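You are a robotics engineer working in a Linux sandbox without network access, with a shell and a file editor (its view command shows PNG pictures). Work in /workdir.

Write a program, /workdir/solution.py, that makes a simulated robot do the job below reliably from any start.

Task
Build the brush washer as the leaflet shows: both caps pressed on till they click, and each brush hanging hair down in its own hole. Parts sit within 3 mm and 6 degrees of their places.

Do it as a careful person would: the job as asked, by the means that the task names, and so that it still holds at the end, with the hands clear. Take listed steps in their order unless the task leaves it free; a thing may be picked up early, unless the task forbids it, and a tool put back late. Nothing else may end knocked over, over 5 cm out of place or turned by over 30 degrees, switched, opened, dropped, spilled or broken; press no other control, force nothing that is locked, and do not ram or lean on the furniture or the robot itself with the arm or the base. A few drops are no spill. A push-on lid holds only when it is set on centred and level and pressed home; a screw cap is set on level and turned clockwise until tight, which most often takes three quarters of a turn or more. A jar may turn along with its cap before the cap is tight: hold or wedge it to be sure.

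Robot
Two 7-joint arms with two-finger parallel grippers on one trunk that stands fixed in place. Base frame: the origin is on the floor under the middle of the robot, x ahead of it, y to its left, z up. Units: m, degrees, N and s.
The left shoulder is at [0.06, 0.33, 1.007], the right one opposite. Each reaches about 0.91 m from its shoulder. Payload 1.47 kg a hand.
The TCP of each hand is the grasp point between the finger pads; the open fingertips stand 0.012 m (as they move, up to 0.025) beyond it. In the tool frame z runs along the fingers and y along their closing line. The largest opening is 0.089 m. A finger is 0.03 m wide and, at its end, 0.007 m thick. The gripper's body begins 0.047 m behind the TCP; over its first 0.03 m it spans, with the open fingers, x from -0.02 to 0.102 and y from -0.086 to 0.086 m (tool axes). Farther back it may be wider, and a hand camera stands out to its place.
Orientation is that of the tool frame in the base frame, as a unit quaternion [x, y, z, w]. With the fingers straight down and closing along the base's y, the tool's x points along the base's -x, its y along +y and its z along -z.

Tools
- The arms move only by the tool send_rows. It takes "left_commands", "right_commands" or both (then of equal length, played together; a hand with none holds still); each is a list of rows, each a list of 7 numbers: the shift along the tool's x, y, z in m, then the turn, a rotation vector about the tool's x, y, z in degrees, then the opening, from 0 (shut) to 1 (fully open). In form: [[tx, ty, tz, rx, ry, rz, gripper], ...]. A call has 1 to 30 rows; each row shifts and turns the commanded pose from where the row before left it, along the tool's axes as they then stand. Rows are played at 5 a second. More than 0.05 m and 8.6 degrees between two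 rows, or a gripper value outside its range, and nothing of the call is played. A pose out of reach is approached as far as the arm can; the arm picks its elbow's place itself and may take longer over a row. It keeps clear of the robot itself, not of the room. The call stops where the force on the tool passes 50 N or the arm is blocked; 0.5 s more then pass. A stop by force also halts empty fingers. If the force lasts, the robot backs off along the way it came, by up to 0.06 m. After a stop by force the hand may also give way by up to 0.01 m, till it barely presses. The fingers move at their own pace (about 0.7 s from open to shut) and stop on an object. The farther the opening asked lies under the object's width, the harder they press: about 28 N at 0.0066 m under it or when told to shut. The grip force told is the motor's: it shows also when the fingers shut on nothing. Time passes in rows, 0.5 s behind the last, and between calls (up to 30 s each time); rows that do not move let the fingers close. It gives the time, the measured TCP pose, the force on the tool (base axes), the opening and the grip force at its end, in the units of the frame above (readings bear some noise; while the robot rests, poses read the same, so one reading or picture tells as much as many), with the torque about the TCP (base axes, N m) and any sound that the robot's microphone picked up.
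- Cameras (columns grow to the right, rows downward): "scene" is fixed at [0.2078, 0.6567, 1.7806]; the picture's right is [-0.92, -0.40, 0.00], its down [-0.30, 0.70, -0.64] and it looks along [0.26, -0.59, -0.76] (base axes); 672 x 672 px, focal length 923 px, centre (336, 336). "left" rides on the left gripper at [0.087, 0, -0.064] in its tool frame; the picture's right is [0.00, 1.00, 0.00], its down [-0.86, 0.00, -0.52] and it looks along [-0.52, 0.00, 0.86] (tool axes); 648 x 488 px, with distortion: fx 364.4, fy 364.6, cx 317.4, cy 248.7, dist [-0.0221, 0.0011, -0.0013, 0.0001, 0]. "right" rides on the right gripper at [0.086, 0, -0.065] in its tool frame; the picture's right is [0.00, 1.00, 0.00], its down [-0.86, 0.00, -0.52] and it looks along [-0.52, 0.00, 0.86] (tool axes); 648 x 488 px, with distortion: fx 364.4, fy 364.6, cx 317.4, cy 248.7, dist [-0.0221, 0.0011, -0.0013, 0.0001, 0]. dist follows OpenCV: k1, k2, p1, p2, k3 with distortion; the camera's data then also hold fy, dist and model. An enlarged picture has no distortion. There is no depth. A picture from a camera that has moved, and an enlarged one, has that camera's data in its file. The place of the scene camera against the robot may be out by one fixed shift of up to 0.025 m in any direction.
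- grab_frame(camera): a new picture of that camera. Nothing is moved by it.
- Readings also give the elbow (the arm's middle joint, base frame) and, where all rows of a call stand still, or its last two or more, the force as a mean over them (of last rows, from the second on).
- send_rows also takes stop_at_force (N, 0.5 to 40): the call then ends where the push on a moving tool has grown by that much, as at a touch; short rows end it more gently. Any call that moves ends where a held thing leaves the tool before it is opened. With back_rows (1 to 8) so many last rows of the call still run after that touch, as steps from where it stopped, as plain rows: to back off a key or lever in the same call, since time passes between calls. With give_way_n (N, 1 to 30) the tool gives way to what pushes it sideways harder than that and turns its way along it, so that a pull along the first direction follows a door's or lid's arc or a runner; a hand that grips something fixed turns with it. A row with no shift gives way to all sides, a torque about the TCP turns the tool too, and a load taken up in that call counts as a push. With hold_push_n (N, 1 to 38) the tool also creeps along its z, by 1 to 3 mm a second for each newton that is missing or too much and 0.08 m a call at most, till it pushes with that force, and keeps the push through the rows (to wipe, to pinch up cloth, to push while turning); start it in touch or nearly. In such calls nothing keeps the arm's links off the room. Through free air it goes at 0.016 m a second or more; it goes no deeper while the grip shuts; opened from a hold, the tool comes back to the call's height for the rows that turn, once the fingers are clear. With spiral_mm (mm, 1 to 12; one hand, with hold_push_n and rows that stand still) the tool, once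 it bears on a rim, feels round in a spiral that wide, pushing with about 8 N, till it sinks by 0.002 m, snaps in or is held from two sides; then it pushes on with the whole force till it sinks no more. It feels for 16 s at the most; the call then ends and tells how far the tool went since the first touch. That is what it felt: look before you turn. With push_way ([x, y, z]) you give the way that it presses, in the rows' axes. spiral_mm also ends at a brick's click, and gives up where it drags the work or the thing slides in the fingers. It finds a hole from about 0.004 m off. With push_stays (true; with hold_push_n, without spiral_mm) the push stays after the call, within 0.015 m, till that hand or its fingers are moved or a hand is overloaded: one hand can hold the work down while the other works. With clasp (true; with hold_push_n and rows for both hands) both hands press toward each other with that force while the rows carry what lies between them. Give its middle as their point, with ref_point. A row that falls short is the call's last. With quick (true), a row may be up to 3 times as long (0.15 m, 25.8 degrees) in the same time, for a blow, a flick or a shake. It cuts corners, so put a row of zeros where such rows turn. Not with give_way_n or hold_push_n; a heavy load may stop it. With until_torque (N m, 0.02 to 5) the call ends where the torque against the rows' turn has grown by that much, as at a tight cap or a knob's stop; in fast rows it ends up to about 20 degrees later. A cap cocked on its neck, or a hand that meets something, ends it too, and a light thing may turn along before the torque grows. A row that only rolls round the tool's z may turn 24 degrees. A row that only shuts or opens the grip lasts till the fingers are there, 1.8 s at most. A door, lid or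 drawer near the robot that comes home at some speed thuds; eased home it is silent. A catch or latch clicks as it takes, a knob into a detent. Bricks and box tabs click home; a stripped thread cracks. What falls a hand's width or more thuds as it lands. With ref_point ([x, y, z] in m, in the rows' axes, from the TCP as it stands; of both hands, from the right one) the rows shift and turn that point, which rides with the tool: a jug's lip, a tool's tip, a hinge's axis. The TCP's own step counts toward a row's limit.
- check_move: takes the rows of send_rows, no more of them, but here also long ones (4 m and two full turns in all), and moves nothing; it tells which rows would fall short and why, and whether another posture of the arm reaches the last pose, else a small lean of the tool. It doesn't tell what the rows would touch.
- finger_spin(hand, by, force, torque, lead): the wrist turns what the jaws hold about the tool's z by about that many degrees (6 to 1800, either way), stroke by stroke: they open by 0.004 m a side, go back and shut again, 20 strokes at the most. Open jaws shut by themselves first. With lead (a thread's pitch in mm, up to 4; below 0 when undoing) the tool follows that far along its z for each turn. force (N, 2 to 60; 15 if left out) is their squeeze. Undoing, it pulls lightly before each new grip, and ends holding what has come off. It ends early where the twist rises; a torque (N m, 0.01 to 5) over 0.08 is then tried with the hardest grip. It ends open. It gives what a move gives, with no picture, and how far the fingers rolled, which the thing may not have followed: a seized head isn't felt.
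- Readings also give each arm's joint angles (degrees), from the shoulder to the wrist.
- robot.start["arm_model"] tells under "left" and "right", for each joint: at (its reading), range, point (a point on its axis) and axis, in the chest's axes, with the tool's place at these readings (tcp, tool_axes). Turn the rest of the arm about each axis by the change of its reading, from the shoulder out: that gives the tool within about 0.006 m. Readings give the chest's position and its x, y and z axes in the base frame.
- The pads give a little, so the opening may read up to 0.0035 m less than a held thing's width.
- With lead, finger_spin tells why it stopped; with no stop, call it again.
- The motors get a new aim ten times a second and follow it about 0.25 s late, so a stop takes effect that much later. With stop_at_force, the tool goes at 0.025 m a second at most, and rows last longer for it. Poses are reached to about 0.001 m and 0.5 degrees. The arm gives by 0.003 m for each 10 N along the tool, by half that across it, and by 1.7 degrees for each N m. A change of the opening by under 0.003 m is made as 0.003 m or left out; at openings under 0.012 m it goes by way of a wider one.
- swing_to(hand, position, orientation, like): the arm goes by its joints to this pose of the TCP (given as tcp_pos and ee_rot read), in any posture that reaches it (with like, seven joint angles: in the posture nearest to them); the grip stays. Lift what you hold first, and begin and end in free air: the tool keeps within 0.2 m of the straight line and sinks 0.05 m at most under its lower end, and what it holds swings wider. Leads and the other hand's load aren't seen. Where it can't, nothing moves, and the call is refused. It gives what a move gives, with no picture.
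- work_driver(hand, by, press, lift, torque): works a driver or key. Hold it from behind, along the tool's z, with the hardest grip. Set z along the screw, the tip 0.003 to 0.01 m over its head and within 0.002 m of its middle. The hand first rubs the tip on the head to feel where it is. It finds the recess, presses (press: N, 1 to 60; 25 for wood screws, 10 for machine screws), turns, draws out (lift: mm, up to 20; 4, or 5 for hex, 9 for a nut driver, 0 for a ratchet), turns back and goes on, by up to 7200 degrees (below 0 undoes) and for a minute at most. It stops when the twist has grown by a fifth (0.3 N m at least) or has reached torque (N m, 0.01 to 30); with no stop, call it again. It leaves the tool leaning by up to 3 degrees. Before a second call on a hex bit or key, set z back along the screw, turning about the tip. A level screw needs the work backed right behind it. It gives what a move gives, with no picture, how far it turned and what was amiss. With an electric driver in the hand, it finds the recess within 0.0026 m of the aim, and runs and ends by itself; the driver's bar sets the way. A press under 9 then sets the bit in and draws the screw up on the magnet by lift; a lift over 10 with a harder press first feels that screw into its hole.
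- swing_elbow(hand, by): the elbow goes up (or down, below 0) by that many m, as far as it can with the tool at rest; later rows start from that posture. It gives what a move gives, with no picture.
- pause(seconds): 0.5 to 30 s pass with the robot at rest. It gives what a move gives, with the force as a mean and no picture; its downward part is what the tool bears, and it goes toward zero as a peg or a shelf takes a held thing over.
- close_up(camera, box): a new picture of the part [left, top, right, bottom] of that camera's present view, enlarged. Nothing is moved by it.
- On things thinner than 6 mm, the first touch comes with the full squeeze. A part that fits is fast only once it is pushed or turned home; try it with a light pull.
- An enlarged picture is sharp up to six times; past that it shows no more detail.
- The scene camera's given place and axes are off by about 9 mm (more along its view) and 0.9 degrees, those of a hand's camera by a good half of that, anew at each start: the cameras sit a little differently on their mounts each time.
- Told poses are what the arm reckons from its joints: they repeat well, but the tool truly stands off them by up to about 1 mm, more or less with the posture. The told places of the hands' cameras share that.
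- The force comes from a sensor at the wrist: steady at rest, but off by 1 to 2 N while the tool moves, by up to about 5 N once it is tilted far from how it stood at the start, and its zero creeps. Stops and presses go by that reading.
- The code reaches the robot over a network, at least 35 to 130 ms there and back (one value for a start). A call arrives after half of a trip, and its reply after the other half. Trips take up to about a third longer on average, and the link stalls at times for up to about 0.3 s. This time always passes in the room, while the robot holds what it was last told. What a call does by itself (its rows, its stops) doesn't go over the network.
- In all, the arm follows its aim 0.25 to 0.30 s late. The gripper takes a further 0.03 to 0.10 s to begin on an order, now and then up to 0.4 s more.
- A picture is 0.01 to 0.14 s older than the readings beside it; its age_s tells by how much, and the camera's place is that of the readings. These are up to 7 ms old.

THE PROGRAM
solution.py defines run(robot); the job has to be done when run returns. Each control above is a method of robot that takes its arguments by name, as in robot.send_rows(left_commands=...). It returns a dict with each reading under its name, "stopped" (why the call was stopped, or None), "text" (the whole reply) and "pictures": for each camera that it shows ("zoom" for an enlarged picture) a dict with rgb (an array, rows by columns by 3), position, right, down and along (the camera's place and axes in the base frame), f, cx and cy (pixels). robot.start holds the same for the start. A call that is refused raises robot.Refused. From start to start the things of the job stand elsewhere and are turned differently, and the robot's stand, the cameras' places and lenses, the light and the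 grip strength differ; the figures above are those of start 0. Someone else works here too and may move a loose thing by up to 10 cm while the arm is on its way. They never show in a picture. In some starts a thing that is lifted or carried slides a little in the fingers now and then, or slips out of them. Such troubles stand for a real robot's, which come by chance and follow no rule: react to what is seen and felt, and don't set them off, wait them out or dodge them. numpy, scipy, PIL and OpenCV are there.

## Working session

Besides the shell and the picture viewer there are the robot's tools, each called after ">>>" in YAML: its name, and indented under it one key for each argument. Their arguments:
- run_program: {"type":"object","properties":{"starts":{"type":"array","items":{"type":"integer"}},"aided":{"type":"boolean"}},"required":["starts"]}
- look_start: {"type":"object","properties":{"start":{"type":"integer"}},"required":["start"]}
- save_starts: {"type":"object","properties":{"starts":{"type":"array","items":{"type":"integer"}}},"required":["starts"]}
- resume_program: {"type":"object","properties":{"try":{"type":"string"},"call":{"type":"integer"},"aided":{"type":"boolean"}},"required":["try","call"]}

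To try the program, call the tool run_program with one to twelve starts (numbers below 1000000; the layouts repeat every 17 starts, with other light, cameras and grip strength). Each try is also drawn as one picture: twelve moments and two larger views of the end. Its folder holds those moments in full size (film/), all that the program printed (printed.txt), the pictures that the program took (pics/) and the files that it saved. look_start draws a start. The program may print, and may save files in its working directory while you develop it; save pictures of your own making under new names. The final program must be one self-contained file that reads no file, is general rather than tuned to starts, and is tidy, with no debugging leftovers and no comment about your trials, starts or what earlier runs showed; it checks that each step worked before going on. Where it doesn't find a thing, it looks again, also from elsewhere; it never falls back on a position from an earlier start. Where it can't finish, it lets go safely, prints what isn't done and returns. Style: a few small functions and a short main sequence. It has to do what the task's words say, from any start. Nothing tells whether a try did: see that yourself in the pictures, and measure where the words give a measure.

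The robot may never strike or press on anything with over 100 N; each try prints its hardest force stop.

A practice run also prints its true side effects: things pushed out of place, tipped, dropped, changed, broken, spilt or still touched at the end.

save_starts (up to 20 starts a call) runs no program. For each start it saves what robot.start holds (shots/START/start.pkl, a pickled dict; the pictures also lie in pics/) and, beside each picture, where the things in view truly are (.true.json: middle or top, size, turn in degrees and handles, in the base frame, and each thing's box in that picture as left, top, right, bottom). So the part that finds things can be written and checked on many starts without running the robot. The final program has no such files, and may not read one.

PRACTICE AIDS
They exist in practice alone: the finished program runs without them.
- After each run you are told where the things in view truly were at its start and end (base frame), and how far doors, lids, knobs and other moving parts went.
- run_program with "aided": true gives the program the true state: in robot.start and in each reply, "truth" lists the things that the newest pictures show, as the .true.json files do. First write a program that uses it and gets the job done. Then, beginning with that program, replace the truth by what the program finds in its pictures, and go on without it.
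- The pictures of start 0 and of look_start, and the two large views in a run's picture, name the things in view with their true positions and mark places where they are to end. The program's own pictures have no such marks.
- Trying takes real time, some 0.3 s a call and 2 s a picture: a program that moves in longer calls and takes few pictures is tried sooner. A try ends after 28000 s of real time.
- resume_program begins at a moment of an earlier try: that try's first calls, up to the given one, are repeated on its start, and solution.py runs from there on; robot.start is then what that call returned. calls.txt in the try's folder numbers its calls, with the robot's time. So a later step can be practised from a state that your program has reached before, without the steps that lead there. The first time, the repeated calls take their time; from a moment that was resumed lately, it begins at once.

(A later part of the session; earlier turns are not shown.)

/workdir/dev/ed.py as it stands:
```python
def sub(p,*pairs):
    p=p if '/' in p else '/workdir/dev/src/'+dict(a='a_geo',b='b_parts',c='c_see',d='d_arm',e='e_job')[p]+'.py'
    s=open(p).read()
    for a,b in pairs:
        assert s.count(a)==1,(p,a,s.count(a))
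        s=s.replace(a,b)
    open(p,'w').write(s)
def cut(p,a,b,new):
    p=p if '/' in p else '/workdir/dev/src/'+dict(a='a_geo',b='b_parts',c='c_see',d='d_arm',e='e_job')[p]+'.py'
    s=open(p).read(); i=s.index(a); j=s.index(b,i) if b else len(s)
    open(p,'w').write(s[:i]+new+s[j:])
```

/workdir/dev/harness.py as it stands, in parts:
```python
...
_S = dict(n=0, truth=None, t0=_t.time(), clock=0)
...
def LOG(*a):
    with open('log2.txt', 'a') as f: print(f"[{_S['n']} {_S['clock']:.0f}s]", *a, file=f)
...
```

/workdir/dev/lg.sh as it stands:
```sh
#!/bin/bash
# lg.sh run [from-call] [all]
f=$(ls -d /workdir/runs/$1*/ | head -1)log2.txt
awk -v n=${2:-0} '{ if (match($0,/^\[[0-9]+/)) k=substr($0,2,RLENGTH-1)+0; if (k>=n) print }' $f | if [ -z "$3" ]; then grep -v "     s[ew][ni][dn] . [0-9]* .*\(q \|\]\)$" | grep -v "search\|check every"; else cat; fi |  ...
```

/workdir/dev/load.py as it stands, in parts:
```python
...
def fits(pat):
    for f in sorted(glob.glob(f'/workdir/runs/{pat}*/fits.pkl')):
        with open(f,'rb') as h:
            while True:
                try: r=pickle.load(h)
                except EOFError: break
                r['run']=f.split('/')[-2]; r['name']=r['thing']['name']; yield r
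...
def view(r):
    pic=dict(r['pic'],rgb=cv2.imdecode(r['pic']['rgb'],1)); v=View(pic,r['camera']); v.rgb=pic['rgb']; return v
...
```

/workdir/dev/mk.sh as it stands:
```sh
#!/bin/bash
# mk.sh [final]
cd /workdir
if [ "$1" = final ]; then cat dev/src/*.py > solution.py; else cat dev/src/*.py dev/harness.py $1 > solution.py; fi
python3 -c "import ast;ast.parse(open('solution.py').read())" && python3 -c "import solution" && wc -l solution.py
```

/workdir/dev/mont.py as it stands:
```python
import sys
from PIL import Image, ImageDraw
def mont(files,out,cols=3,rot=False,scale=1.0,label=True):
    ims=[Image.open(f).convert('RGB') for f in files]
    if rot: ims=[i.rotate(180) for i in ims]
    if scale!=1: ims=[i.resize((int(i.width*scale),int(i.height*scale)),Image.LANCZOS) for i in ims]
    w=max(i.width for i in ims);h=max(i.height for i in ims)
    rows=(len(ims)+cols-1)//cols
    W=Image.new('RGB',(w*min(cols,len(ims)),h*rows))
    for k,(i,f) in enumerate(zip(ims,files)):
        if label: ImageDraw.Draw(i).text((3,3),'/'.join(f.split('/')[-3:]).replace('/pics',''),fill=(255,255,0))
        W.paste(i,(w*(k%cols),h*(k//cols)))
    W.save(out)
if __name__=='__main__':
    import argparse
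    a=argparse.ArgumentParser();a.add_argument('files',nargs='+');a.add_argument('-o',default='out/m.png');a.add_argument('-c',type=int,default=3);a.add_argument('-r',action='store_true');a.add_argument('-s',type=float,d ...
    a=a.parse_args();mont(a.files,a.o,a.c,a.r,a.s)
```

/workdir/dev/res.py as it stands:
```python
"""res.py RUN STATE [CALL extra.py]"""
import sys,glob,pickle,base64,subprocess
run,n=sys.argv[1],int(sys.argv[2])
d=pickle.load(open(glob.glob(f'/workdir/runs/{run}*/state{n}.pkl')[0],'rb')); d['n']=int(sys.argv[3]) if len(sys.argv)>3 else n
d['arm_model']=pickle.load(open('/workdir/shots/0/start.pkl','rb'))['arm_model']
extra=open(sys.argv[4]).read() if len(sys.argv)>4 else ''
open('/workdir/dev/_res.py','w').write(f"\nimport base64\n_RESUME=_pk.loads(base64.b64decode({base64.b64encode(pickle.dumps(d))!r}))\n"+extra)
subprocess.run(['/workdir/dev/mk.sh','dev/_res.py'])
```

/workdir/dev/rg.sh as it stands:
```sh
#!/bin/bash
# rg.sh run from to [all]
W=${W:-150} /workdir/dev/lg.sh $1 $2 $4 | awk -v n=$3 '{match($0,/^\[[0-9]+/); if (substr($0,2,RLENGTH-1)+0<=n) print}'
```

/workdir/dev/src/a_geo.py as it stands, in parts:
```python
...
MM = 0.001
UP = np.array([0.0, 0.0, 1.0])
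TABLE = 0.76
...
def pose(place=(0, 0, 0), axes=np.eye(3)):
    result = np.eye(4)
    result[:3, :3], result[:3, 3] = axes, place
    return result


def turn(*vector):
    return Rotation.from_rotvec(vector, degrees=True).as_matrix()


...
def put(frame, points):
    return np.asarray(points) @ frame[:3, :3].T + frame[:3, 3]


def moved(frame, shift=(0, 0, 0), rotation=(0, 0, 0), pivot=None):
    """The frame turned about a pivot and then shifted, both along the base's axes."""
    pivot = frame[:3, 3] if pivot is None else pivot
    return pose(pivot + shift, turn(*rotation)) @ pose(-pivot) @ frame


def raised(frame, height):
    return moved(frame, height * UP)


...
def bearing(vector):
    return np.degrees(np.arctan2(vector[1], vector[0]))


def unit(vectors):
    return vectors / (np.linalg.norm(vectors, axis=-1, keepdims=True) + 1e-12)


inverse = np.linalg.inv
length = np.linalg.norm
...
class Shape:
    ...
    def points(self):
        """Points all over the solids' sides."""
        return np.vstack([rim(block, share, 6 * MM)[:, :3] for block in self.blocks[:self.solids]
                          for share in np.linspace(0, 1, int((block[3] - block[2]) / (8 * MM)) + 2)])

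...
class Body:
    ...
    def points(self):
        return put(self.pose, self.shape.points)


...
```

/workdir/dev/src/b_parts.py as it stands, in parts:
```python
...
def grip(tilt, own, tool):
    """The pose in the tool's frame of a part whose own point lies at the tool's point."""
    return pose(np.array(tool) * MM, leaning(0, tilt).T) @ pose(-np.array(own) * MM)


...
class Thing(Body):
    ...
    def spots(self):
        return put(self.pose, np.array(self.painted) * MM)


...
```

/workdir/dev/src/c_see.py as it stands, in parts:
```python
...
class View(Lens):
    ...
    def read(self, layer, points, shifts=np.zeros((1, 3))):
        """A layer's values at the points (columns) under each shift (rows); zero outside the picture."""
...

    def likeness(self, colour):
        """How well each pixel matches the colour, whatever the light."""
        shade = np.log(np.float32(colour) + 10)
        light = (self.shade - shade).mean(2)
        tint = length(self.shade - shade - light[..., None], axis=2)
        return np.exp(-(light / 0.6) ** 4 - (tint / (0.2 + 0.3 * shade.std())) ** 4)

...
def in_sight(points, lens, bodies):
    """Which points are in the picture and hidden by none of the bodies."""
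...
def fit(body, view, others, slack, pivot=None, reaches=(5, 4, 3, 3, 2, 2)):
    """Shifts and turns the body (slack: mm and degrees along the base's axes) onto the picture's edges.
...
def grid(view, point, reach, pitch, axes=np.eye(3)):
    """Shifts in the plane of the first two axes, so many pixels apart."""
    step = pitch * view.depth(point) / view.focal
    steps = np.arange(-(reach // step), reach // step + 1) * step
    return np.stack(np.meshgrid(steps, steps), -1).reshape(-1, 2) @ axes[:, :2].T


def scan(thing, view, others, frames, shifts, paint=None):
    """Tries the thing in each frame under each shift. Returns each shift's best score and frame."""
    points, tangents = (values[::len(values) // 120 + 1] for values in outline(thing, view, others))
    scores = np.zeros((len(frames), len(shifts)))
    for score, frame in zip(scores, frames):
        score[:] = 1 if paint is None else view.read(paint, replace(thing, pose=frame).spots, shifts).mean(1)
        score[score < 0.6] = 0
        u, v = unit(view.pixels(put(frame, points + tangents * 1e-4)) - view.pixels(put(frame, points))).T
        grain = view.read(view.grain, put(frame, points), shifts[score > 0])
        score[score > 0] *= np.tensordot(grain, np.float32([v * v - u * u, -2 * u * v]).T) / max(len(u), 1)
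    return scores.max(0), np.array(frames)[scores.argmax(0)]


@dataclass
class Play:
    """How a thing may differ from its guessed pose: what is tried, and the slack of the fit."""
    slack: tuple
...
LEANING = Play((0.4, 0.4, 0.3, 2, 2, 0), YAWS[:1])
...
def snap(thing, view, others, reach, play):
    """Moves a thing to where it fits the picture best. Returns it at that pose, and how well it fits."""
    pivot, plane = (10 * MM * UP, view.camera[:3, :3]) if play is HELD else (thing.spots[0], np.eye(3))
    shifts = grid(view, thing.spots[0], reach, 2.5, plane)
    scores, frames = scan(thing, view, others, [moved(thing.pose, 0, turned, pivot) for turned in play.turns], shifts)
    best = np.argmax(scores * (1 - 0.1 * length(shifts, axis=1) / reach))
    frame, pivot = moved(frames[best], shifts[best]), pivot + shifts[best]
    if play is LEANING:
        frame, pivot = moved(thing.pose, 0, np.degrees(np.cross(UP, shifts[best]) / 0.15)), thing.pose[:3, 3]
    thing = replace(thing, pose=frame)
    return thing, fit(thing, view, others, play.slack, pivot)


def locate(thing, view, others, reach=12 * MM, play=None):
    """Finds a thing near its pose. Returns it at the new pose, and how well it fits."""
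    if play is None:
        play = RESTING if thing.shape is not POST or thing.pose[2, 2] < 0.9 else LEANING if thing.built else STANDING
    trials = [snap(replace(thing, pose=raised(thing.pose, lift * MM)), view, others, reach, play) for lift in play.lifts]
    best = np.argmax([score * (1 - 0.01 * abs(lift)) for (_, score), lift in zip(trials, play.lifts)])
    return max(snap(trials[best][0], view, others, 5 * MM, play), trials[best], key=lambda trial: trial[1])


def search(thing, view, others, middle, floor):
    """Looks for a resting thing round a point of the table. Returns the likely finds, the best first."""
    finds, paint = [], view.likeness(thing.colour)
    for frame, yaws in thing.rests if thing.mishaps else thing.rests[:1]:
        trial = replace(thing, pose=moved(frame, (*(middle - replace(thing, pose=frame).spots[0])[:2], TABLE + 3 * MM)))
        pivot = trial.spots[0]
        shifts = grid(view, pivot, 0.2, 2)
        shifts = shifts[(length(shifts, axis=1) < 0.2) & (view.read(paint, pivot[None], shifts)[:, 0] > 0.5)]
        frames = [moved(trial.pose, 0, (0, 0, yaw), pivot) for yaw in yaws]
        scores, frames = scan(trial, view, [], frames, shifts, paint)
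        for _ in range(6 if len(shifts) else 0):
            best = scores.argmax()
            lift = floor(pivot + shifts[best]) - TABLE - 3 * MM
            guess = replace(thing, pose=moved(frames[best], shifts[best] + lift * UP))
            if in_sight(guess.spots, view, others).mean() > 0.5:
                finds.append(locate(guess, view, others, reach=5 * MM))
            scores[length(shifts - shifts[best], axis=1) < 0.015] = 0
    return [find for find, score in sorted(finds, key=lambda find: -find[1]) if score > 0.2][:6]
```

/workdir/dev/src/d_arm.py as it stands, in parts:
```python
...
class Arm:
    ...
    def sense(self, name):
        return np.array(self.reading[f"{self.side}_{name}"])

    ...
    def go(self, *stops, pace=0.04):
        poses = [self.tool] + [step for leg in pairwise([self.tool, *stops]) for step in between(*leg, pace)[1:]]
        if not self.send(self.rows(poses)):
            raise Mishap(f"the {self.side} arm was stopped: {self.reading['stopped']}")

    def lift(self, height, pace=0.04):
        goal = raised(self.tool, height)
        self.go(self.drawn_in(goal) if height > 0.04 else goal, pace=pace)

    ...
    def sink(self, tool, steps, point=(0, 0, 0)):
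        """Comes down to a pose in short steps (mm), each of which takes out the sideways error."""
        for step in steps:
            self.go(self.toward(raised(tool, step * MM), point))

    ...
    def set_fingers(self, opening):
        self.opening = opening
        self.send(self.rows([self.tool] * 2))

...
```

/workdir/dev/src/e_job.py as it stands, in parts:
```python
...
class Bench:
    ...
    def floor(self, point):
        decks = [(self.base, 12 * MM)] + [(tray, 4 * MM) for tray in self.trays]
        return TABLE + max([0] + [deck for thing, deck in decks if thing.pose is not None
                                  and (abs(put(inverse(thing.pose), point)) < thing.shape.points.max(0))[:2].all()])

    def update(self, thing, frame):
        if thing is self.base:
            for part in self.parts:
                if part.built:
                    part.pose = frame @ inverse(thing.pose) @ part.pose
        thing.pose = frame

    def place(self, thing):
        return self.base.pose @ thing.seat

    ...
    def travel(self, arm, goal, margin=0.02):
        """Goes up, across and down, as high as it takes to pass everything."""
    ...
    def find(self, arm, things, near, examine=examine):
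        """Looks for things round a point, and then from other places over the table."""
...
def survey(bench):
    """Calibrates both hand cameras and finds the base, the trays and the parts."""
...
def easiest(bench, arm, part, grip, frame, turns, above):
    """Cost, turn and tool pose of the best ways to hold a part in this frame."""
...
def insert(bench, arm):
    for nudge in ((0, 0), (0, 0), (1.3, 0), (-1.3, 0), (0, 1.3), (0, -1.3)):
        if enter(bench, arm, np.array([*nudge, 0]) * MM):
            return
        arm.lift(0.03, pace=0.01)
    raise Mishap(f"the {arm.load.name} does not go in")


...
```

```bash
cd /workdir; d=$(ls -d runs/* | tail -1); grep -E "XX|FINAL|MISHAP|Error" $d/log2.txt | cut -c1-210
```

```text
[436 579s] XX left
[448 593s] XX 4 0.7 from [-3.9  1.5] way [-0.9  0.4] 1 [ 4.2 -1.1] 4 [-1.1  0.2] 3 [-0.3  1.7] got [-3.3 -0.7] 3.3
[460 606s] XX 4.6 0.3 from [-3.3 -0.7] way [-1.  -0.2] 0 [4.3 0.5] 3 [-1.  -0.4] 3 [-1.1  0.2] got [-3.1 -0.6] 3.1
[472 620s] XX 3.4 1 from [-3.1 -0.6] way [-1.  -0.2] 0 [3.9 0.7] 4 [-1.1 -0.2] 3 [-0.3  0.3] got [-2.7 -0.9] 2.8
[484 634s] XX 4 0.7 from [-2.7 -0.9] way [-0.9 -0.3] 1 [3.  1.5] 4 [-0.5  0.7] 3 [-0.9  0.6] got [-2.5 -1.8] 3.1
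[496 647s] XX 4.6 0.3 from [-2.5 -1.8] way [-0.8 -0.6] 1 [3.5 2.7] 3 [-0.3 -0.4] 3 [-0.   0.8] got [-3.  -0.4] 3.0
[508 661s] XX 3.4 1 from [-3.  -0.4] way [-1.  -0.1] 1 [3.2 0.3] 3 [-0.6  0.1] 3 [-0.7  0.5] got [-2.3 -1.1] 2.6
[520 675s] XX 4 0.7 from [-2.3 -1.1] way [-0.9 -0.4] 1 [3.6 2.4] 4 [-1.1 -0.6] 3 [-0.5  0.1] got [-2.1 -1.5] 2.5
[532 689s] XX 4.6 0.3 from [-2.1 -1.5] way [-0.8 -0.6] 1 [3.8 2.6] 4 [-0.5 -0.4] 4 [ 0.  -0.7] got [-2.6 -0.8] 2.8
[544 703s] XX 3.4 1 from [-2.6 -0.8] way [-1.  -0.3] 1 [3.1 1.6] 3 [-1.1 -0.1] 3 [-1.5  0.7] got [-2.1 -1.2] 2.4
[556 717s] XX 4 0.7 from [-2.1 -1.2] way [-0.9 -0.5] 1 [4.  1.9] 5 [-0.4 -0.2] 3 [-0.9 -0.1] got [-2.7 -0.8] 2.8
[568 730s] XX 4.6 0.3 from [-2.7 -0.8] way [-1.  -0.3] 1 [4.7 1.1] 4 [-0.7 -0.2] 3 [-0.4 -0.2] got [-1.7 -1. ] 2.0
[580 744s] XX 3.4 1 from [-1.7 -1. ] way [-0.9 -0.5] 0 [3.6 1.8] 5 [-0.5 -1.3] 3 [-0.9 -0.3] got [-3.2  0.1] 3.2
[592 758s] XX 4 0.7 from [-3.2  0.1] way [-1.  0.] 1 [5.3 0.3] 4 [-0.9  0.9] 3 [-0.2  1. ] got [-2.9 -0.4] 3.0
[604 772s] XX 4.6 0.3 from [-2.9 -0.4] way [-1.  -0.1] 1 [5.  0.9] 4 [-0.4  0.1] 3 [-0.4  0.5] got [-2.5 -0.9] 2.6
[616 785s] XX 3.4 1 from [-2.5 -0.9] way [-0.9 -0.3] 1 [3.5 1. ] 4 [-0.9 -0.4] 3 [-0.8  0.6] got [-2.3 -0.7] 2.4
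[628 800s] XX 4 0.7 from [-2.3 -0.7] way [-1.  -0.3] 1 [3.6 1.7] 4 [-0.6 -0.2] 3 [-0.8  0.4] got [-1.2 -1.5] 1.9
[640 813s] XX 4.6 0.3 from [-1.2 -1.5] way [-0.6 -0.8] 1 [3. 3.] 4 [-0.2  0.3] 3 [-0.8  1.1] got [-3.2 -0.7] 3.2
[652 827s] XX 3.4 1 from [-3.2 -0.7] way [-1.  -0.2] 1 [3.5 0.7] 4 [-0.5 -0.7] 3 [-0.9  0.2] got [-3.3  0.2] 3.3
[653 827s] FINAL  pot0.4 sie1.2 pos2.2 pos1.3 rai3.1 cap3.1 cap3.0 ora2.3 tea1.2 pin4.4
```

```bash
cd /workdir; cat > dev/e9.py <<'EOF'
def _st(bench):
    T = bench.arms[0].robot.grab_frame(camera='scene')['truth'] + bench.arms[0].robot.grab_frame(camera='left')['truth']; B = inverse(_S['B']); out = {}
    for t in T:
        if t['name'] in ('post cap', 'brush rail') and t['centre'][2] > 0.84:
            p = put(B, t['centre']) * 1e3; out['-0+'[int(round(p[0] / 95)) + 1]] = np.array([p[0] - 95 * round(p[0] / 95), p[1] - 36])
    return out
def _fmt(o): return ' '.join(f'{k}[{v[0]:+.1f},{v[1]:+.1f}]' for k, v in sorted(o.items()))
def _run0(robot):
    bench = Bench(robot); survey(bench)
    _S['B'] = pose((0.623, -0.052, 0.76), turn(0, 0, -91.1))
    bench.update(bench.base, _S['B'].copy())
    rail = bench.parts[4]
    arm = bench.arms[0]
    cost, tool = min([(cost, tool) for g in [grip(32, (-72, 0, 2), (-14, 0, 24.4)), grip(32, (72, 0, 2), (-14, 0, 24.4))] for cost, _, tool in easiest(bench, arm, rail, g, bench.place(rail), rail.symmetry, 0.03)], key=itemgetter(0))
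    LOG('XX', cost, tool[:3, 3], bearing(tool[:3, 1]) + 90)
    arm.set_fingers(0.044)
    bench.travel(arm, raised(tool, 0.03)); o = _st(bench); LOG('XX start', _fmt(o))
    for R, r, up in [(0, 0, 3), (5, 5, 0), (5, 0, 0), (0, 0, -10), (-3, -3, 3), (5, 0, 0), (3, 3, 3), (-5, -5, 0), (-3, -3, 3), (6, 0, 0), (3, 3, 3), (0, 0, 3), (-3, -3, 3), (0, 0, 1), (-4, -4, 0), (4, 4, 0), (-6, 0, 0), (6, 0, 0), (0, 0, 0), (0, 0, 6)]:
        at = lambda y: moved(tool, bench.base.pose[:3, 1] * y * MM)
        arm.sink(tool, (14, 5, 0))
        arm.set_fingers(0); w = arm.sense('grip_width') * 1e3
        if up > 0: arm.lift(up * MM)
        for y in (R, R, r, r)[:2 if R == r else 4]:
            arm.go(moved(arm.tool, (at(y) - arm.tool)[:3, 3] * (1, 1, 0)), pace=0.002)
        if up: arm.lift(-abs(up) * MM, pace=0.002)
        if up < 0: arm.lift(abs(up) * MM, pace=0.002)
        held = _st(bench); F = arm.sense('force')
        arm.set_fingers(0.044)
        arm.lift(0.03); o = _st(bench); LOG('XX', R, r, up, round(w), F, 'held', _fmt(held), '  GOT', _fmt(o))
EOF
python3 dev/res.py 025_start119 430 430 dev/e9.py
```

```text
1220 solution.py
```

>>> resume_program:
  try: "025_start119"
  call: 430
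  aided: true

```text
start 119: the program ran to its end; ended at 780 s after 277 calls; force stops 0; side effects: none; picture: runs/035_start119/film.png
truly, at the start (base frame, m): washer base middle [0.623, -0.052, 0.774], turned -91.0 degrees; rinsing pot middle [0.569, 0.291, 0.792], turned -95.0 degrees; pot sieve middle [0.561, 0.202, 0.801], turned -95.0 degrees; washer post middle [0.659, 0.288, 0.845], turned -95.0 degrees; washer post middle [0.654, 0.229, 0.845], turned -95.0 degrees; brush rail middle [0.667, -0.322, 0.769], turned -93.0 degrees; orange brush middle [0.577, -0.319, 0.778], turned -3.0 degrees; teal brush middle [0.621, -0.321, 0.778], turned -3.0 degrees; pink brush middle [0.533, -0.316, 0.778], turned -3.0 degrees; post cap middle [0.645, 0.139, 0.772], turned -95.0 degrees; post cap middle [0.591, 0.144, 0.772], turned -95.0 degrees; hanging part tray middle [0.601, -0.318, 0.768], turned -93.0 degrees
truly, at the end (base frame, m): washer base middle [0.623, -0.052, 0.774], turned -91.0 degrees; rinsing pot middle [0.593, -0.051, 0.8], turned -106.0 degrees; pot sieve middle [0.592, -0.052, 0.813], turned -91.0 degrees; washer post middle [0.657, -0.147, 0.853], turned -113.0 degrees; washer post middle [0.661, 0.043, 0.853], turned -93.0 degrees; brush rail middle [0.66, -0.053, 0.918], turned -91.0 degrees; orange brush middle [0.66, -0.005, 0.9], turned 14.0 degrees; teal brush middle [0.66, -0.052, 0.9], turned -7.0 degrees; pink brush middle [0.658, -0.1, 0.9], turned -7.0 degrees; post cap middle [0.662, 0.043, 0.931], turned -88.0 degrees; post cap middle [0.658, -0.147, 0.931], turned -109.0 degrees; washer leaflet middle [0.818, -0.012, 0.893], turned -89.0 degrees; washer part tray middle [0.598, 0.224, 0.77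], turned -95.0 degrees; blank sheet middle [0.58, -0.56, 0.76], its own corners [[0.499, -0.483, 0.761], [0.511, -0.648, 0.761], [0.66, -0.637, 0.761], [0.649, -0.473, 0.761]], 100% lying open; hanging part tray middle [0.604, -0.318, 0.768], turned -93.0 degrees; kneaded eraser middle [1.014, -0.142, 0.766]
truly, parts that move: brush drawer slides from 0 (shut) to 300 (open) mm: 0 at the start, 0 to 0 on the way, 0 at the end
```

```bash
cd /workdir; d=$(ls -d runs/* | tail -1); grep -E "XX|FINAL|MISHAP|Error" $d/log2.txt | cut -c1-210
```

```text
[433 0s] XX 2.8720487940465325 [0.7 0.  0.9] 268.9
[437 579s] XX start +[-1.6,-2.2] -[-1.7,-2.8] 0[-2.6,-3.0]
[451 589s] XX 0 0 3 30 [-1.   0.2 -0.1] held +[-1.6,-2.2] -[-0.7,+0.2] 0[-1.7,-1.0]   GOT +[+1.3,+0.9] -[+1.3,-0.8] 0[+0.3,+0.0]
[463 598s] XX 5 5 0 30 [-1.4  0.3  1.9] held +[+1.3,+2.9] -[+1.2,+4.2] 0[+0.2,+4.0]   GOT +[+1.3,+0.9] -[+1.3,-0.8] 0[+0.3,+1.0]
[477 608s] XX 5 0 0 30 [-0.6  0.2  0. ] held +[+1.3,+1.9] -[+1.3,+0.2] 0[+1.3,+1.0]   GOT +[-0.6,-3.2] -[+0.3,-2.8] 0[-0.7,-2.0]
[491 619s] XX 0 0 -10 30 [-0.8  0.1  0.3] held +[-0.6,-2.2] -[+0.3,+0.2] 0[-0.7,-1.0]   GOT +[+0.4,-3.2] -[+0.3,-1.8] 0[-0.7,-2.0]
[505 629s] XX -3 -3 3 30 [-0.7  0.4  0.3] held +[+1.4,-4.1] -[+0.3,-1.8] 0[+0.4,-3.0]   GOT +[+0.3,+1.8] -[-0.8,+2.2] 0[+0.3,+1.0]
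[519 640s] XX 5 0 0 30 [-0.6  0.2  0.1] held +[-0.7,-0.2] -[-0.7,+0.2] 0[+0.3,+0.0]   GOT +[-0.7,-0.2] -[-0.7,+1.2] 0[+0.3,+0.0]
[533 650s] XX 3 3 3 30 [-0.7  0.2 -0.8] held +[+0.3,+2.8] -[+0.2,+3.2] 0[+1.3,+3.0]   GOT +[+0.4,-3.2] -[-0.7,-2.8] 0[+0.3,-2.0]
[545 658s] XX -5 -5 0 30 [-0.2  0.2  0.2] held +[+0.5,-7.2] -[+0.4,-3.8] 0[+0.4,-6.0]   GOT +[+0.3,-1.2] -[+0.3,+0.2] 0[+0.3,-1.0]
[559 670s] XX -3 -3 3 30 [-0.8  0.4  0.3] held +[+1.4,-4.1] -[+0.3,-1.8] 0[+1.4,-3.0]   GOT +[+0.3,-0.2] -[-0.7,+0.2] 0[+0.3,-1.0]
[573 682s] XX 6 0 0 30 [-0.7  0.1  0. ] held +[+0.4,-3.2] -[+0.3,+0.2] 0[+1.3,-1.0]   GOT +[+0.3,+1.8] -[+0.3,+0.2] 0[+0.3,+1.0]
[587 692s] XX 3 3 3 30 [-1.   0.3 -0.4] held +[+1.3,+3.9] -[+0.2,+2.2] 0[+1.3,+3.0]   GOT +[+0.4,-3.2] -[-0.7,-1.8] 0[-0.7,-2.0]
[601 703s] XX 0 0 3 30 [-0.9  0.  -1. ] held +[+0.3,-1.2] -[+0.3,-0.8] 0[+0.3,-1.0]   GOT +[+0.3,-1.2] -[+0.3,-0.8] 0[+0.3,-1.0]
[615 713s] XX -3 -3 3 30 [-0.6  0.5  0.6] held +[+0.4,-2.2] -[+0.3,-1.8] 0[+0.4,-3.0]   GOT +[+0.3,+0.8] -[+0.3,+1.2] 0[+0.3,+0.0]
[629 722s] XX 0 0 1 30 [-0.9  0.2  0.1] held +[+0.3,+0.8] -[+0.3,+1.2] 0[+0.3,+0.0]   GOT +[+0.3,+0.8] -[+0.3,+1.2] 0[-0.7,-0.0]
[641 730s] XX -4 -4 0 30 [0.1 0.  0. ] held +[-0.6,-4.2] -[-0.6,-3.8] 0[-0.6,-4.0]   GOT +[+0.3,+2.8] -[-0.8,+3.2] 0[+0.3,+2.0]
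[653 739s] XX 4 4 0 30 [-1.3  0.5  0.2] held +[+0.2,+4.8] -[+0.2,+4.2] 0[+0.2,+5.0]   GOT +[+0.3,+2.8] -[+0.2,+4.2] 0[+0.2,+4.0]
[667 750s] XX -6 0 0 30 [-1.5  0.   2.6] held +[+1.3,+2.9] -[-0.7,+0.2] 0[+0.3,+1.0]   GOT +[+1.3,+0.9] -[+0.3,+0.2] 0[+0.3,+0.0]
[681 761s] XX 6 0 0 30 [-0.9  0.5  0.3] held +[+1.3,+0.9] -[+0.3,+1.2] 0[+0.3,+0.0]   GOT +[+1.3,+0.9] -[+0.3,+1.2] 0[+0.3,+1.0]
[693 769s] XX 0 0 0 30 [-0.7  0.2  0.2] held +[+1.3,-0.1] -[+0.3,+0.2] 0[+1.3,-1.0]   GOT +[+1.3,+1.9] -[+0.2,+3.2] 0[+1.3,+2.0]
[707 779s] XX 0 0 6 30 [-1.   0.  -0.8] held +[-0.7,+0.8] -[-0.7,+1.2] 0[+0.3,+1.0]   GOT +[-0.7,+0.8] -[-0.7,+1.2] 0[+0.3,+1.0]
```

```bash
cd /workdir
for d in runs/025_start11[3-9] runs/025_start12[023]; do awk '/FINAL after/{f=1} f && /see/ && !/base/{printf "%s %s  ", $4, ($5=="brush"?$6:$5)} END{print ""}' $d/log2.txt; done; python3 dev/mont.py runs/025_start119/v529_post.jpg runs/025_start119/v532_post.jpg runs/025_start119/v535_rail.jpg -c 3 -s 0.7 -o out/a.png
```

```text
pot 0.67  sieve 0.68  post 0.28  post 0.18  rail 0.48  cap 0.70  cap 0.69  orange 0.58  teal 0.57  pink 0.55  not every  
pot 0.67  sieve 0.66  post 0.44  post 0.26  rail 0.61  cap 0.60  cap 0.64  orange 0.45  teal 0.43  pink 0.47  not every  
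pot 0.63  sieve 0.64  post 0.27  post 0.24  rail 0.27  cap 0.64  cap 0.69  orange 0.53  teal 0.54  pink 0.52  not every  
pot 0.72  sieve 0.66  post 0.33  post 0.11  rail 0.23  cap 0.75  cap 0.66  orange 0.51  teal 0.50  pink 0.52  not every  
pot 0.67  sieve 0.67  post 0.29  post 0.23  rail 0.36  cap 0.73  cap 0.72  orange 0.55  teal 0.57  pink 0.56  not every  
pot 0.75  sieve 0.77  post 0.40  post 0.47  rail 0.48  cap 0.73  cap 0.74  orange 0.54  teal 0.53  pink 0.52  
pot 0.66  sieve 0.70  post 0.20  post 0.26  rail 0.42  cap 0.66  cap 0.72  orange 0.42  teal 0.47  pink 0.48  not every  
pot 0.68  sieve 0.64  post 0.58  post 0.25  rail 0.56  cap 0.65  cap 0.65  orange 0.44  teal 0.46  pink 0.45  not every  
pot 0.76  sieve 0.76  post 0.60  post 0.34  rail 0.67  cap 0.70  cap 0.67  orange 0.59  teal 0.60  pink 0.57  
pot 0.67  sieve 0.65  post 0.45  post 0.19  rail 0.63  cap 0.62  cap 0.64  orange 0.57  teal 0.58  pink 0.55  not every  
```

View /workdir/out/a.png

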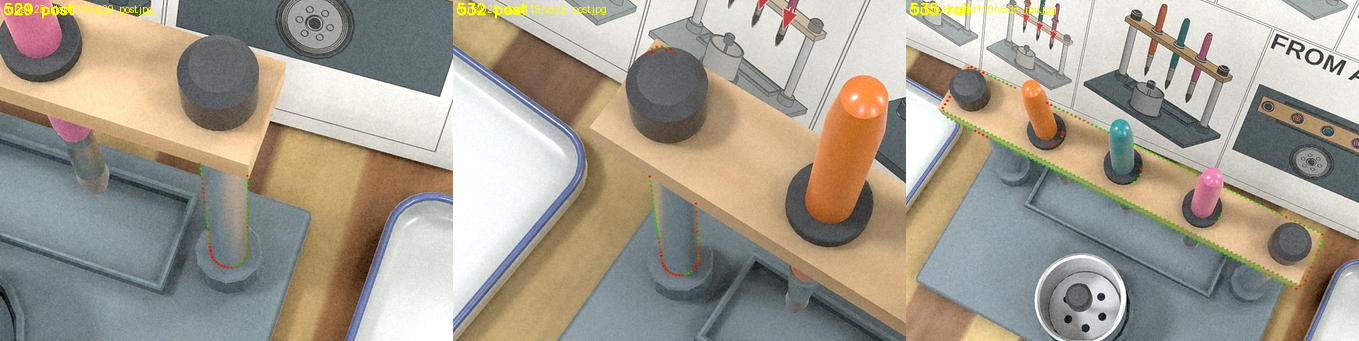

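```bash
cd /workdir; W=170 dev/rg.sh 025_start112 160 222 all | cut -c1-170; ls runs/025_start112/pics | sed -n 45,70p | tr '\n' ' '
```

```text
[160 199s] send l 19 [ 418.4 451.2 1099. ] F [0.0, 0.1, 0.0] w 88.7 0 q [-109, 89, 141, 136, -68, 96, 33]
[161 200s] swin l 0 [ 420.3 450.5 1099.6] F [0.0, 0.2, 0.0] w 88.7 0 q [-126, 74, 138, 137, -56, 78, 25]
[161 200s] ===== post
[162 200s] check every row is in reach
[162 200s] PLAN post left grip [0] head -0 roll -0.00 ext 0.415 crowd 0.0; head -35 roll 0.00 ext 0.505 crowd 0.0; 2.4s
[163 204s] send l 12 [658.7 238.5 993.1] F [-0.1, 0.3, -0.1] w 88.7 0 q [-64, 34, 85, 113, -64, 44, 51]
[165 205s] see post 0.83 at [664.2 239.1 766. ] moved [-0.5 -0.2 0. ] [-0. 0.2 -0. ] err [-0.2 -0.9 0.5] tilt 0
[166 207s] send l 3 [659.5 237.9 922.8] F [0.0, 0.1, 0.2] w 34.0 0 q 
[168 208s] see post 0.75 at [664.1 238.9 766. ] moved [-0. -0.2 0. ] [-0. 0. 0.] err [-0.2 -1. 0.5] tilt 0
[169 209s] send l 1 [660.3 240. 917.3] F [0.0, 0.1, 0.0] w 34.0 0 q 
[170 210s] send l 1 [659.6 238.1 911.5] F [-0.1, 0.2, 0.0] w 34.0 0 q 
[171 212s] send l 4 [659.7 238.7 894. ] F [-0.1, 0.1, 0.0] w 34.0 0 q 
[172 212s] send l 1 [659.6 239.2 894. ] F [-0.5, 1.3, 0.4] w 14.1 28 q 
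[173 214s] send l 2 [659.3 238.6 914.2] F [-0.1, 0.3, -0.7] w 14.1 28 q 
[174 217s] send l 12 [ 569.6 -124.6 940.4] F [0.3, 0.3, -0.1] w 0.0 22 q [-11, 49, 71, 97, -76, 48, 51] stopped in row 12 (left hand): the held thing left the tool; the c
[174 217s] MISHAP the post slipped out of the fingers
[175 218s] send l 1 [ 569.7 -124.4 940.3] F [0.1, 0.1, 0.0] w 10.1 0 q 
[176 219s] send l 2 [ 569.5 -124.8 1000.7] F [0.2, 0.2, -0.2] w 10.1 0 q 
[177 220s] send l 1 [ 569.4 -125. 999.8] F [0.1, 0.1, 0.0] w 88.7 0 q 
[178 225s] send l 19 [ 417.1 449.1 1102.1] F [0.1, 0.2, -0.1] w 88.7 0 q [-117, 82, 139, 136, -62, 88, 30]
[179 227s] send r 10 [ 472.9 -173.8 1057.3] F [1.8, -0.2, 0.9] w 88.7 0 q [-118, 45, 139, 151, -70, 26, 50]
[181 228s] see base 0.62 at [564.4 -31.8 760. ] moved [-0.9 -0.4 -0. ] [ 0. 0. -0.] err [-1.6 -0.8 0. ] tilt 0
[181 228s] see post 0.09 at [ 592.8 -129. 774.1] moved [0.3 0.5 0.1] [-0.2 0.9 0. ] err [81. 21.3 73.5] tilt 89
[182 231s] send r 5 [ 536.5 -140.5 1081.2] F [1.3, 0.1, 0.6] w 88.7 0 q 
[184 232s] search post 0.9s [ 738.4 -219.8 767. ] [ 851.4 -239.4 767. ] [ 701.8 -323.7 771. ] [754.8 -57.4 762.4] [ 524.4 -183.5 771. ] [739.5 -21. 762.3]
[186 234s] see post 0.39 at [ 737.8 -222. 767. ] moved [-0.6 -2.2 0. ] [-0. -0. -0.1] err [224.7 7.5 -13. ] tilt 89
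[188 235s] see post 0.24 at [ 851.2 -240.3 767. ] moved [-0.2 -0.9 0. ] [-0. -0. 1.] err [260.5 -73.8 -13. ] tilt 89
[190 236s] see post 0.21 at [ 699.3 -324.3 771. ] moved [-2.5 -0.6 0. ] [-0. -0. -2.9] err [186.1 -94.8 -9. ] tilt 89
[192 238s] see post 0.24 at [760.4 -55.8 763. ] moved [5.6 1.7 0.6] [ 2.3 -4. -0. ] err [237.8 95.2 61.9] tilt 89
[194 239s] see post 0.36 at [ 519.9 -198.1 771. ] moved [ -4.5 -14.6 0. ] [0. 0. 5.9] err [ 86.4 -47.7 -9. ] tilt 89
[196 241s] see post 0.27 at [747.4 -20.5 762.6] moved [7.9 0.5 0.3] [-0. -1.9 0. ] err [226.7 128.5 61.7] tilt 89
[197 242s] send r 5 [ 600.5 -227.9 1081.2] F [1.1, 0.2, 0.6] w 88.7 0 q 
[199 244s] search post 1.0s [ 849.3 -207.9 767. ] [ 543.4 -333. 771. ] [ 722.8 -170.1 762.2] [800.7 -76.6 767. ] [628.8 -33.4 774.2] [ 522. -195.2 771. ]
[201 246s] see post 0.42 at [ 848.3 -208.2 767. ] moved [-1. -0.3 0. ] [ 0. -0. -0.2] err [255.8 -58.3 -13. ] tilt 89
[203 247s] see post 0.22 at [ 521.5 -327.2 771. ] moved [-21.9 5.7 -0. ] [ 0. -0. -4.] err [ 13.5 -97.9 -9. ] tilt 89
[205 248s] see post 0.30 at [ 723.4 -168.5 762.1] moved [ 0.6 1.5 -0.1] [ 1.7 0.1 -0. ] err [207.4 -18.6 61.5] tilt 89
[207 250s] see post 0.36 at [801.1 -76.4 767. ] moved [ 0.4 0.2 -0. ] [ 0. 0. -0.3] err [288.3 -5.9 -13. ] tilt 89
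[209 251s] see post 0.20 at [629.4 -42.2 774.6] moved [ 0.6 -8.8 0.4] [-3.7 -0.1 -0. ] err [112.7 114.2 73.7] tilt 89
[211 252s] see post 0.28 at [ 523.6 -180. 771. ] moved [ 1.6 15.2 -0. ] [-0. -0. -2.8] err [ 89.8 -37.2 -9. ] tilt 89
[212 255s] send r 10 [ 419.3 -449.5 1100. ] F [1.1, 0.6, 0.7] w 88.7 0 q [-135, 67, 139, 139, -48, 70, 19]
[213 255s] check right hand would fall short: row 4, 5 (row 4: joint 7 at its end (1 is at the shoulder); short by 0.154 m and 114.0 degrees; another posture of the arm r
[214 255s] check right hand would fall short: row 4, 5 (row 4: joint 7 at its end (1 is at the shoulder); short by 0.155 m and 121.0 degrees; another posture of the arm r
[215 255s] check right hand would fall short: row 4, 5 (row 4: joint 7 at its end (1 is at the shoulder); short by 0.161 m and 131.0 degrees; another posture of the arm r
[216 255s] check right hand would fall short: row 4, 5 (row 4: joint 7 at its end (1 is at the shoulder); short by 0.163 m and 139.0 degrees; another posture of the arm r
[217 255s] check every row is in reach
[217 255s] PLAN post right grip [3] head 180 roll 0.00 ext 0.560 crowd 1.3; head -20 roll 0.00 ext 0.344 crowd 0.0; 4.4s
[218 263s] send r 30 [ 725.1 -208.2 888.3] F [0.5, 0.3, 0.2] w 88.7 0 q [-131, -55, 119, 77, 50, 66, 166]
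[220 264s] see post 0.23 at [ 851.9 -215. 767. ] moved [ 3.6 -6.8 0. ] [-0. -0. -3.] err [259.5 -61. -13. ] tilt 89
[220 264s] MISHAP the post is not where it should be
[221 266s] send r 1 [ 725.1 -208.2 888.8] F [0.4, 0.4, 0.2] w 88.7 0 q 
[222 267s] send r 3 [ 725.1 -208.6 999.6] F [0.8, 0.0, -0.3] w 88.7 0 q 
059_zoom.json 059_zoom.png 061_zoom.json 061_zoom.png 063_zoom.json 063_zoom.png 070_zoom.json 070_zoom.png 073_zoom.json 073_zoom.png 077_zoom.json 077_zoom.png 081_zoom.json 081_zoom.png 085_zoom.json 085_zoom.png 089_zoom.json 089_zoom.png 091_zoom.json 091_zoom.png 094_zoom.json 094_zoom.png 097_zoom.json 097_zoom.png 099_zoom.json 099_zoom.png 
```

```bash
cd /workdir; ls runs/025_start112/pics | grep png | sed -n 48,62p | tr '\n' ' '; python3 dev/mont.py runs/025_start112/pics/18[14]_zoom.png runs/025_start112/pics/194_zoom.png runs/025_start112/pics/199_zoom.png -c 2 -s 1 -o out/a.png
```

```text
140_zoom.png 152_zoom.png 158_zoom.png 161_zoom.png 170_zoom.png 173_zoom.png 186_zoom.png 193_zoom.png 196_zoom.png 211_zoom.png 214_zoom.png 216_zoom.png 218_zoom.png 221_zoom.png 223_zoom.png Traceback (most recent call last):
  File "/workdir/dev/mont.py", line 17, in <module>
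    a=a.parse_args();mont(a.files,a.o,a.c,a.r,a.s)
                     ~~~~^^^^^^^^^^^^^^^^^^^^^^^^^
  File "/workdir/dev/mont.py", line 4, in mont
    ims=[Image.open(f).convert('RGB') for f in files]
         ~~~~~~~~~~^^^
    fp = builtins.open(filename, "rb")
FileNotFoundError: [Errno 2] No such file or directory: 'runs/025_start112/pics/18[14]_zoom.png'
```

View /workdir/out/a.png

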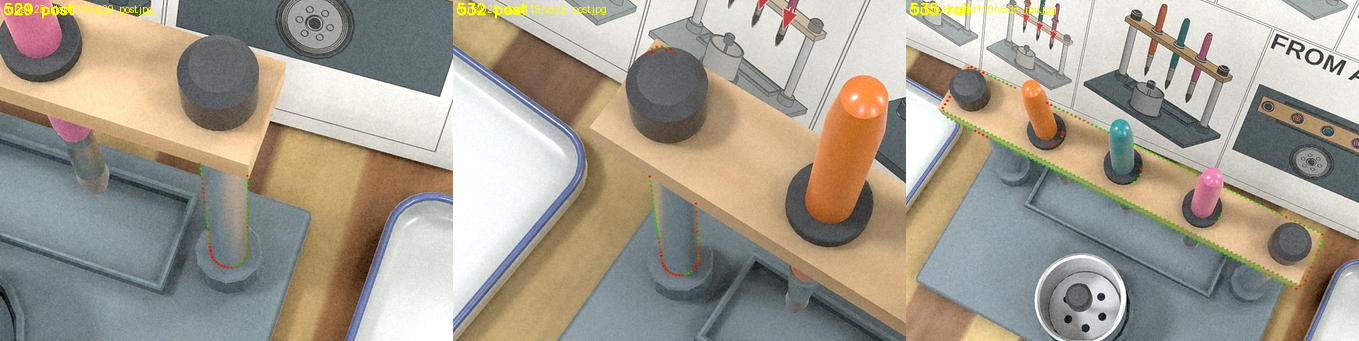

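```bash
cd /workdir; python3 dev/mont.py runs/025_start112/v181_post.jpg runs/025_start112/v194_post.jpg runs/025_start112/v201_post.jpg runs/025_start112/v211_post.jpg -c 2 -s 1 -o out/a.png; ls runs/025_start112/pics | grep png | sed -n 55,75p | tr '\n' ' '
```

```text
193_zoom.png 196_zoom.png 211_zoom.png 214_zoom.png 216_zoom.png 218_zoom.png 221_zoom.png 223_zoom.png 225_zoom.png 227_zoom.png 230_zoom.png 232_zoom.png 234_zoom.png 236_zoom.png 239_zoom.png 241_zoom.png 243_zoom.png 253_zoom.png 262_zoom.png 264_zoom.png 266_zoom.png 
```

View /workdir/out/a.png

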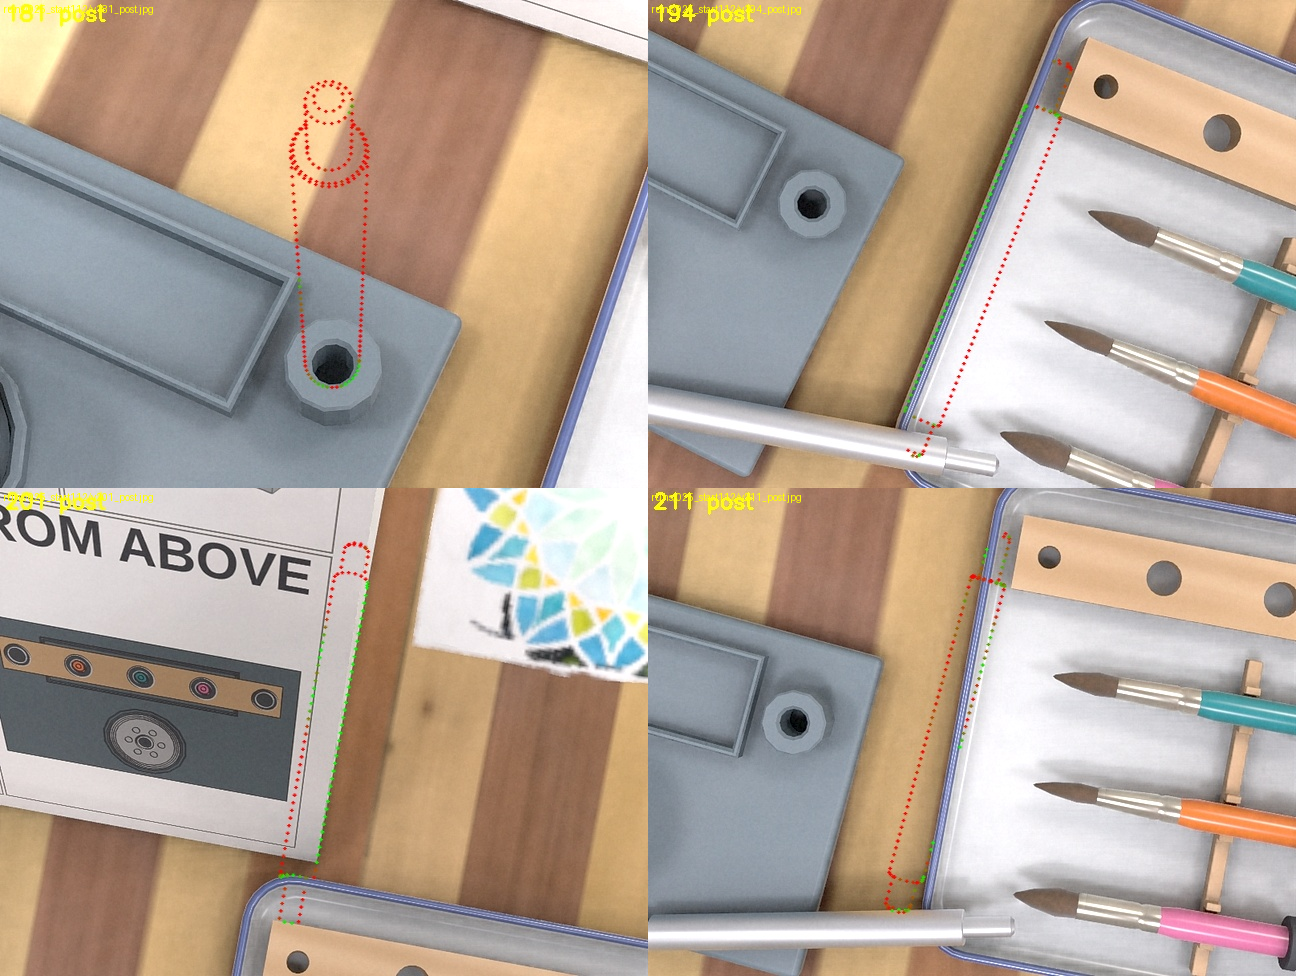

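```bash
cd /workdir; rm -rf out/src_025; cp -r dev/src out/src_025; cat dev/ed.py; python3 - <<'EOF'
import sys; sys.path.insert(0,'/workdir/dev')
from ed import *
sub('c',
('''    def likeness(self, colour):
        """How well each pixel matches the colour, whatever the light."""''','''    def likeness(self, colour, gloss):
        """How well each pixel matches the colour, which may be brighter or darker by about e to the gloss."""'''),
('''np.exp(-(light / 0.6) ** 4 -''','''np.exp(-(light / gloss) ** 4 -'''),
('''    """Tries the thing in each frame under each shift. Returns each shift's best score and frame."""''','''    """Scores the thing in each frame (rows) under each shift (columns)."""'''),
('''    return scores.max(0), np.array(frames)[scores.argmax(0)]
''','''    return scores


def peak(scores):
    return np.unravel_index(scores.argmax(), scores.shape)
'''),
('''    scores, frames = scan(thing, view, others, [moved(thing.pose, 0, turned, pivot) for turned in play.turns], shifts)
    best = np.argmax(scores * (1 - 0.1 * length(shifts, axis=1) / reach))
    frame, pivot = moved(frames[best], shifts[best]), pivot + shifts[best]
    if play is LEANING:
        frame, pivot = moved(thing.pose, 0, np.degrees(np.cross(UP, shifts[best]) / 0.15)), thing.pose[:3, 3]
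''','''    frames = [moved(thing.pose, 0, turned, pivot) for turned in play.turns]
    row, best = peak(scan(thing, view, others, frames, shifts) * (1 - 0.1 * length(shifts, axis=1) / reach))
    frame, pivot = moved(frames[row], shifts[best]), pivot + shifts[best]
    if play is LEANING:
        frame, pivot = moved(thing.pose, 0, np.degrees(np.cross(UP, shifts[best]) / 0.15)), thing.pose[:3, 3]
'''),
('''    trials = [snap(replace(thing, pose=raised(thing.pose, lift * MM)), view, others, reach, play) for lift in play.lifts]
''','''    guesses = [replace(thing, pose=raised(thing.pose, lift * MM)) for lift in play.lifts]
    trials = [snap(guess, view, others, reach, play) for guess in guesses]
'''))
cut('c','def search(',None,'''def triangulate(thing, views):
    """Finds a thing that may lie askew on top of others, in views from several sides, each with what hides it.

    Returns it at the new pose, and how well it fits."""
    middle, across = thing.points.mean(0), unit(thing.pose[:3, 1] * (1, 1, 0))
    turns = np.array(list(product(range(-16, 17, 8), range(-24, 25, 3), (-2.5, 0, 2.5))))
    frames = [moved(thing.pose, 0, turned, middle) for turned in turns @ [np.cross(across, UP), across, UP]]
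    shifts = np.array(list(product(range(-14, 15, 2), range(-14, 15, 2), range(-12, 37, 3)))) * MM
    scores = sum(scan(thing, view, others, frames, shifts) for view, others in views)
    row, best = peak(scores * (1 - 0.004 * length(turns, axis=1))[:, None])
    thing = replace(thing, pose=moved(frames[row], shifts[best]))
    scores = [fit(thing, view, others, (2, 2, 2, 2, 2, 2), middle + shifts[best]) for view, others in views * 3]
    return thing, np.mean(scores[-len(views):])


def search(thing, view, others, middle, floor):
    """Looks for a resting thing round a point of the table. Returns the likely finds, the best first."""
    finds, paint = [], view.likeness(thing.colour, 1.2 if thing.mishaps else 0.6)
    for frame, yaws in thing.rests if thing.mishaps else thing.rests[:1]:
        offset = middle - replace(thing, pose=frame).spots[0]
        trial = replace(thing, pose=moved(frame, (*offset[:2], TABLE + 3 * MM)))
        pivot = trial.spots[0]
        shifts = grid(view, pivot, 0.2, 2)
        shifts = shifts[(length(shifts, axis=1) < 0.2) & (view.read(paint, pivot[None], shifts)[:, 0] > 0.5)]
        frames = [moved(trial.pose, 0, (0, 0, yaw), pivot) for yaw in yaws]
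        scores = scan(trial, view, [], frames, shifts, paint)
        for _ in range(6 if len(shifts) else 0):
            row, best = peak(scores)
            lift = floor(pivot + shifts[best]) - TABLE - 3 * MM
            guess = replace(thing, pose=moved(frames[row], shifts[best] + lift * UP))
            if in_sight(guess.spots, view, others).mean() > 0.5:
                finds.append(locate(guess, view, others, reach=5 * MM))
            scores[:, length(shifts - shifts[best], axis=1) < 0.015] = 0
    return [find for find, score in sorted(finds, key=lambda find: -find[1]) if score > 0.2][:6]
''')
EOF
tail -5 dev/src/c_see.py; cat runs/025_start112/pics/214_zoom.json | head -c 600; grep -n "close_up" runs/025_start112/calls.txt | sed -n 58,66p
```

```text
def sub(p,*pairs):
    p=p if '/' in p else '/workdir/dev/src/'+dict(a='a_geo',b='b_parts',c='c_see',d='d_arm',e='e_job')[p]+'.py'
    s=open(p).read()
    for a,b in pairs:
        assert s.count(a)==1,(p,a,s.count(a))
        s=s.replace(a,b)
    open(p,'w').write(s)
def cut(p,a,b,new):
    p=p if '/' in p else '/workdir/dev/src/'+dict(a='a_geo',b='b_parts',c='c_see',d='d_arm',e='e_job')[p]+'.py'
    s=open(p).read(); i=s.index(a); j=s.index(b,i) if b else len(s)
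    open(p,'w').write(s[:i]+new+s[j:])
            guess = replace(thing, pose=moved(frames[row], shifts[best] + lift * UP))
            if in_sight(guess.spots, view, others).mean() > 0.5:
                finds.append(locate(guess, view, others, reach=5 * MM))
            scores[:, length(shifts - shifts[best], axis=1) < 0.015] = 0
    return [find for find, score in sorted(finds, key=lambda find: -find[1]) if score > 0.2][:6]
{"position": [0.5738, -0.1252, 1.1808], "right": [0.3745, -0.9273, 0.0011], "down": [-0.9273, -0.3745, -0.0027], "along": [0.0029, -0.0001, -1.0], "f": 354.0, "cx": 317.2, "cy": 247.4, "age_s": 0.134}190:190 236.6 s close_up
192:192 238.0 s close_up
194:194 239.3 s close_up
196:196 240.7 s close_up
199:199 243.7 s close_up
201:201 245.9 s close_up
203:203 247.2 s close_up
205:205 248.5 s close_up
207:207 249.9 s close_up
```

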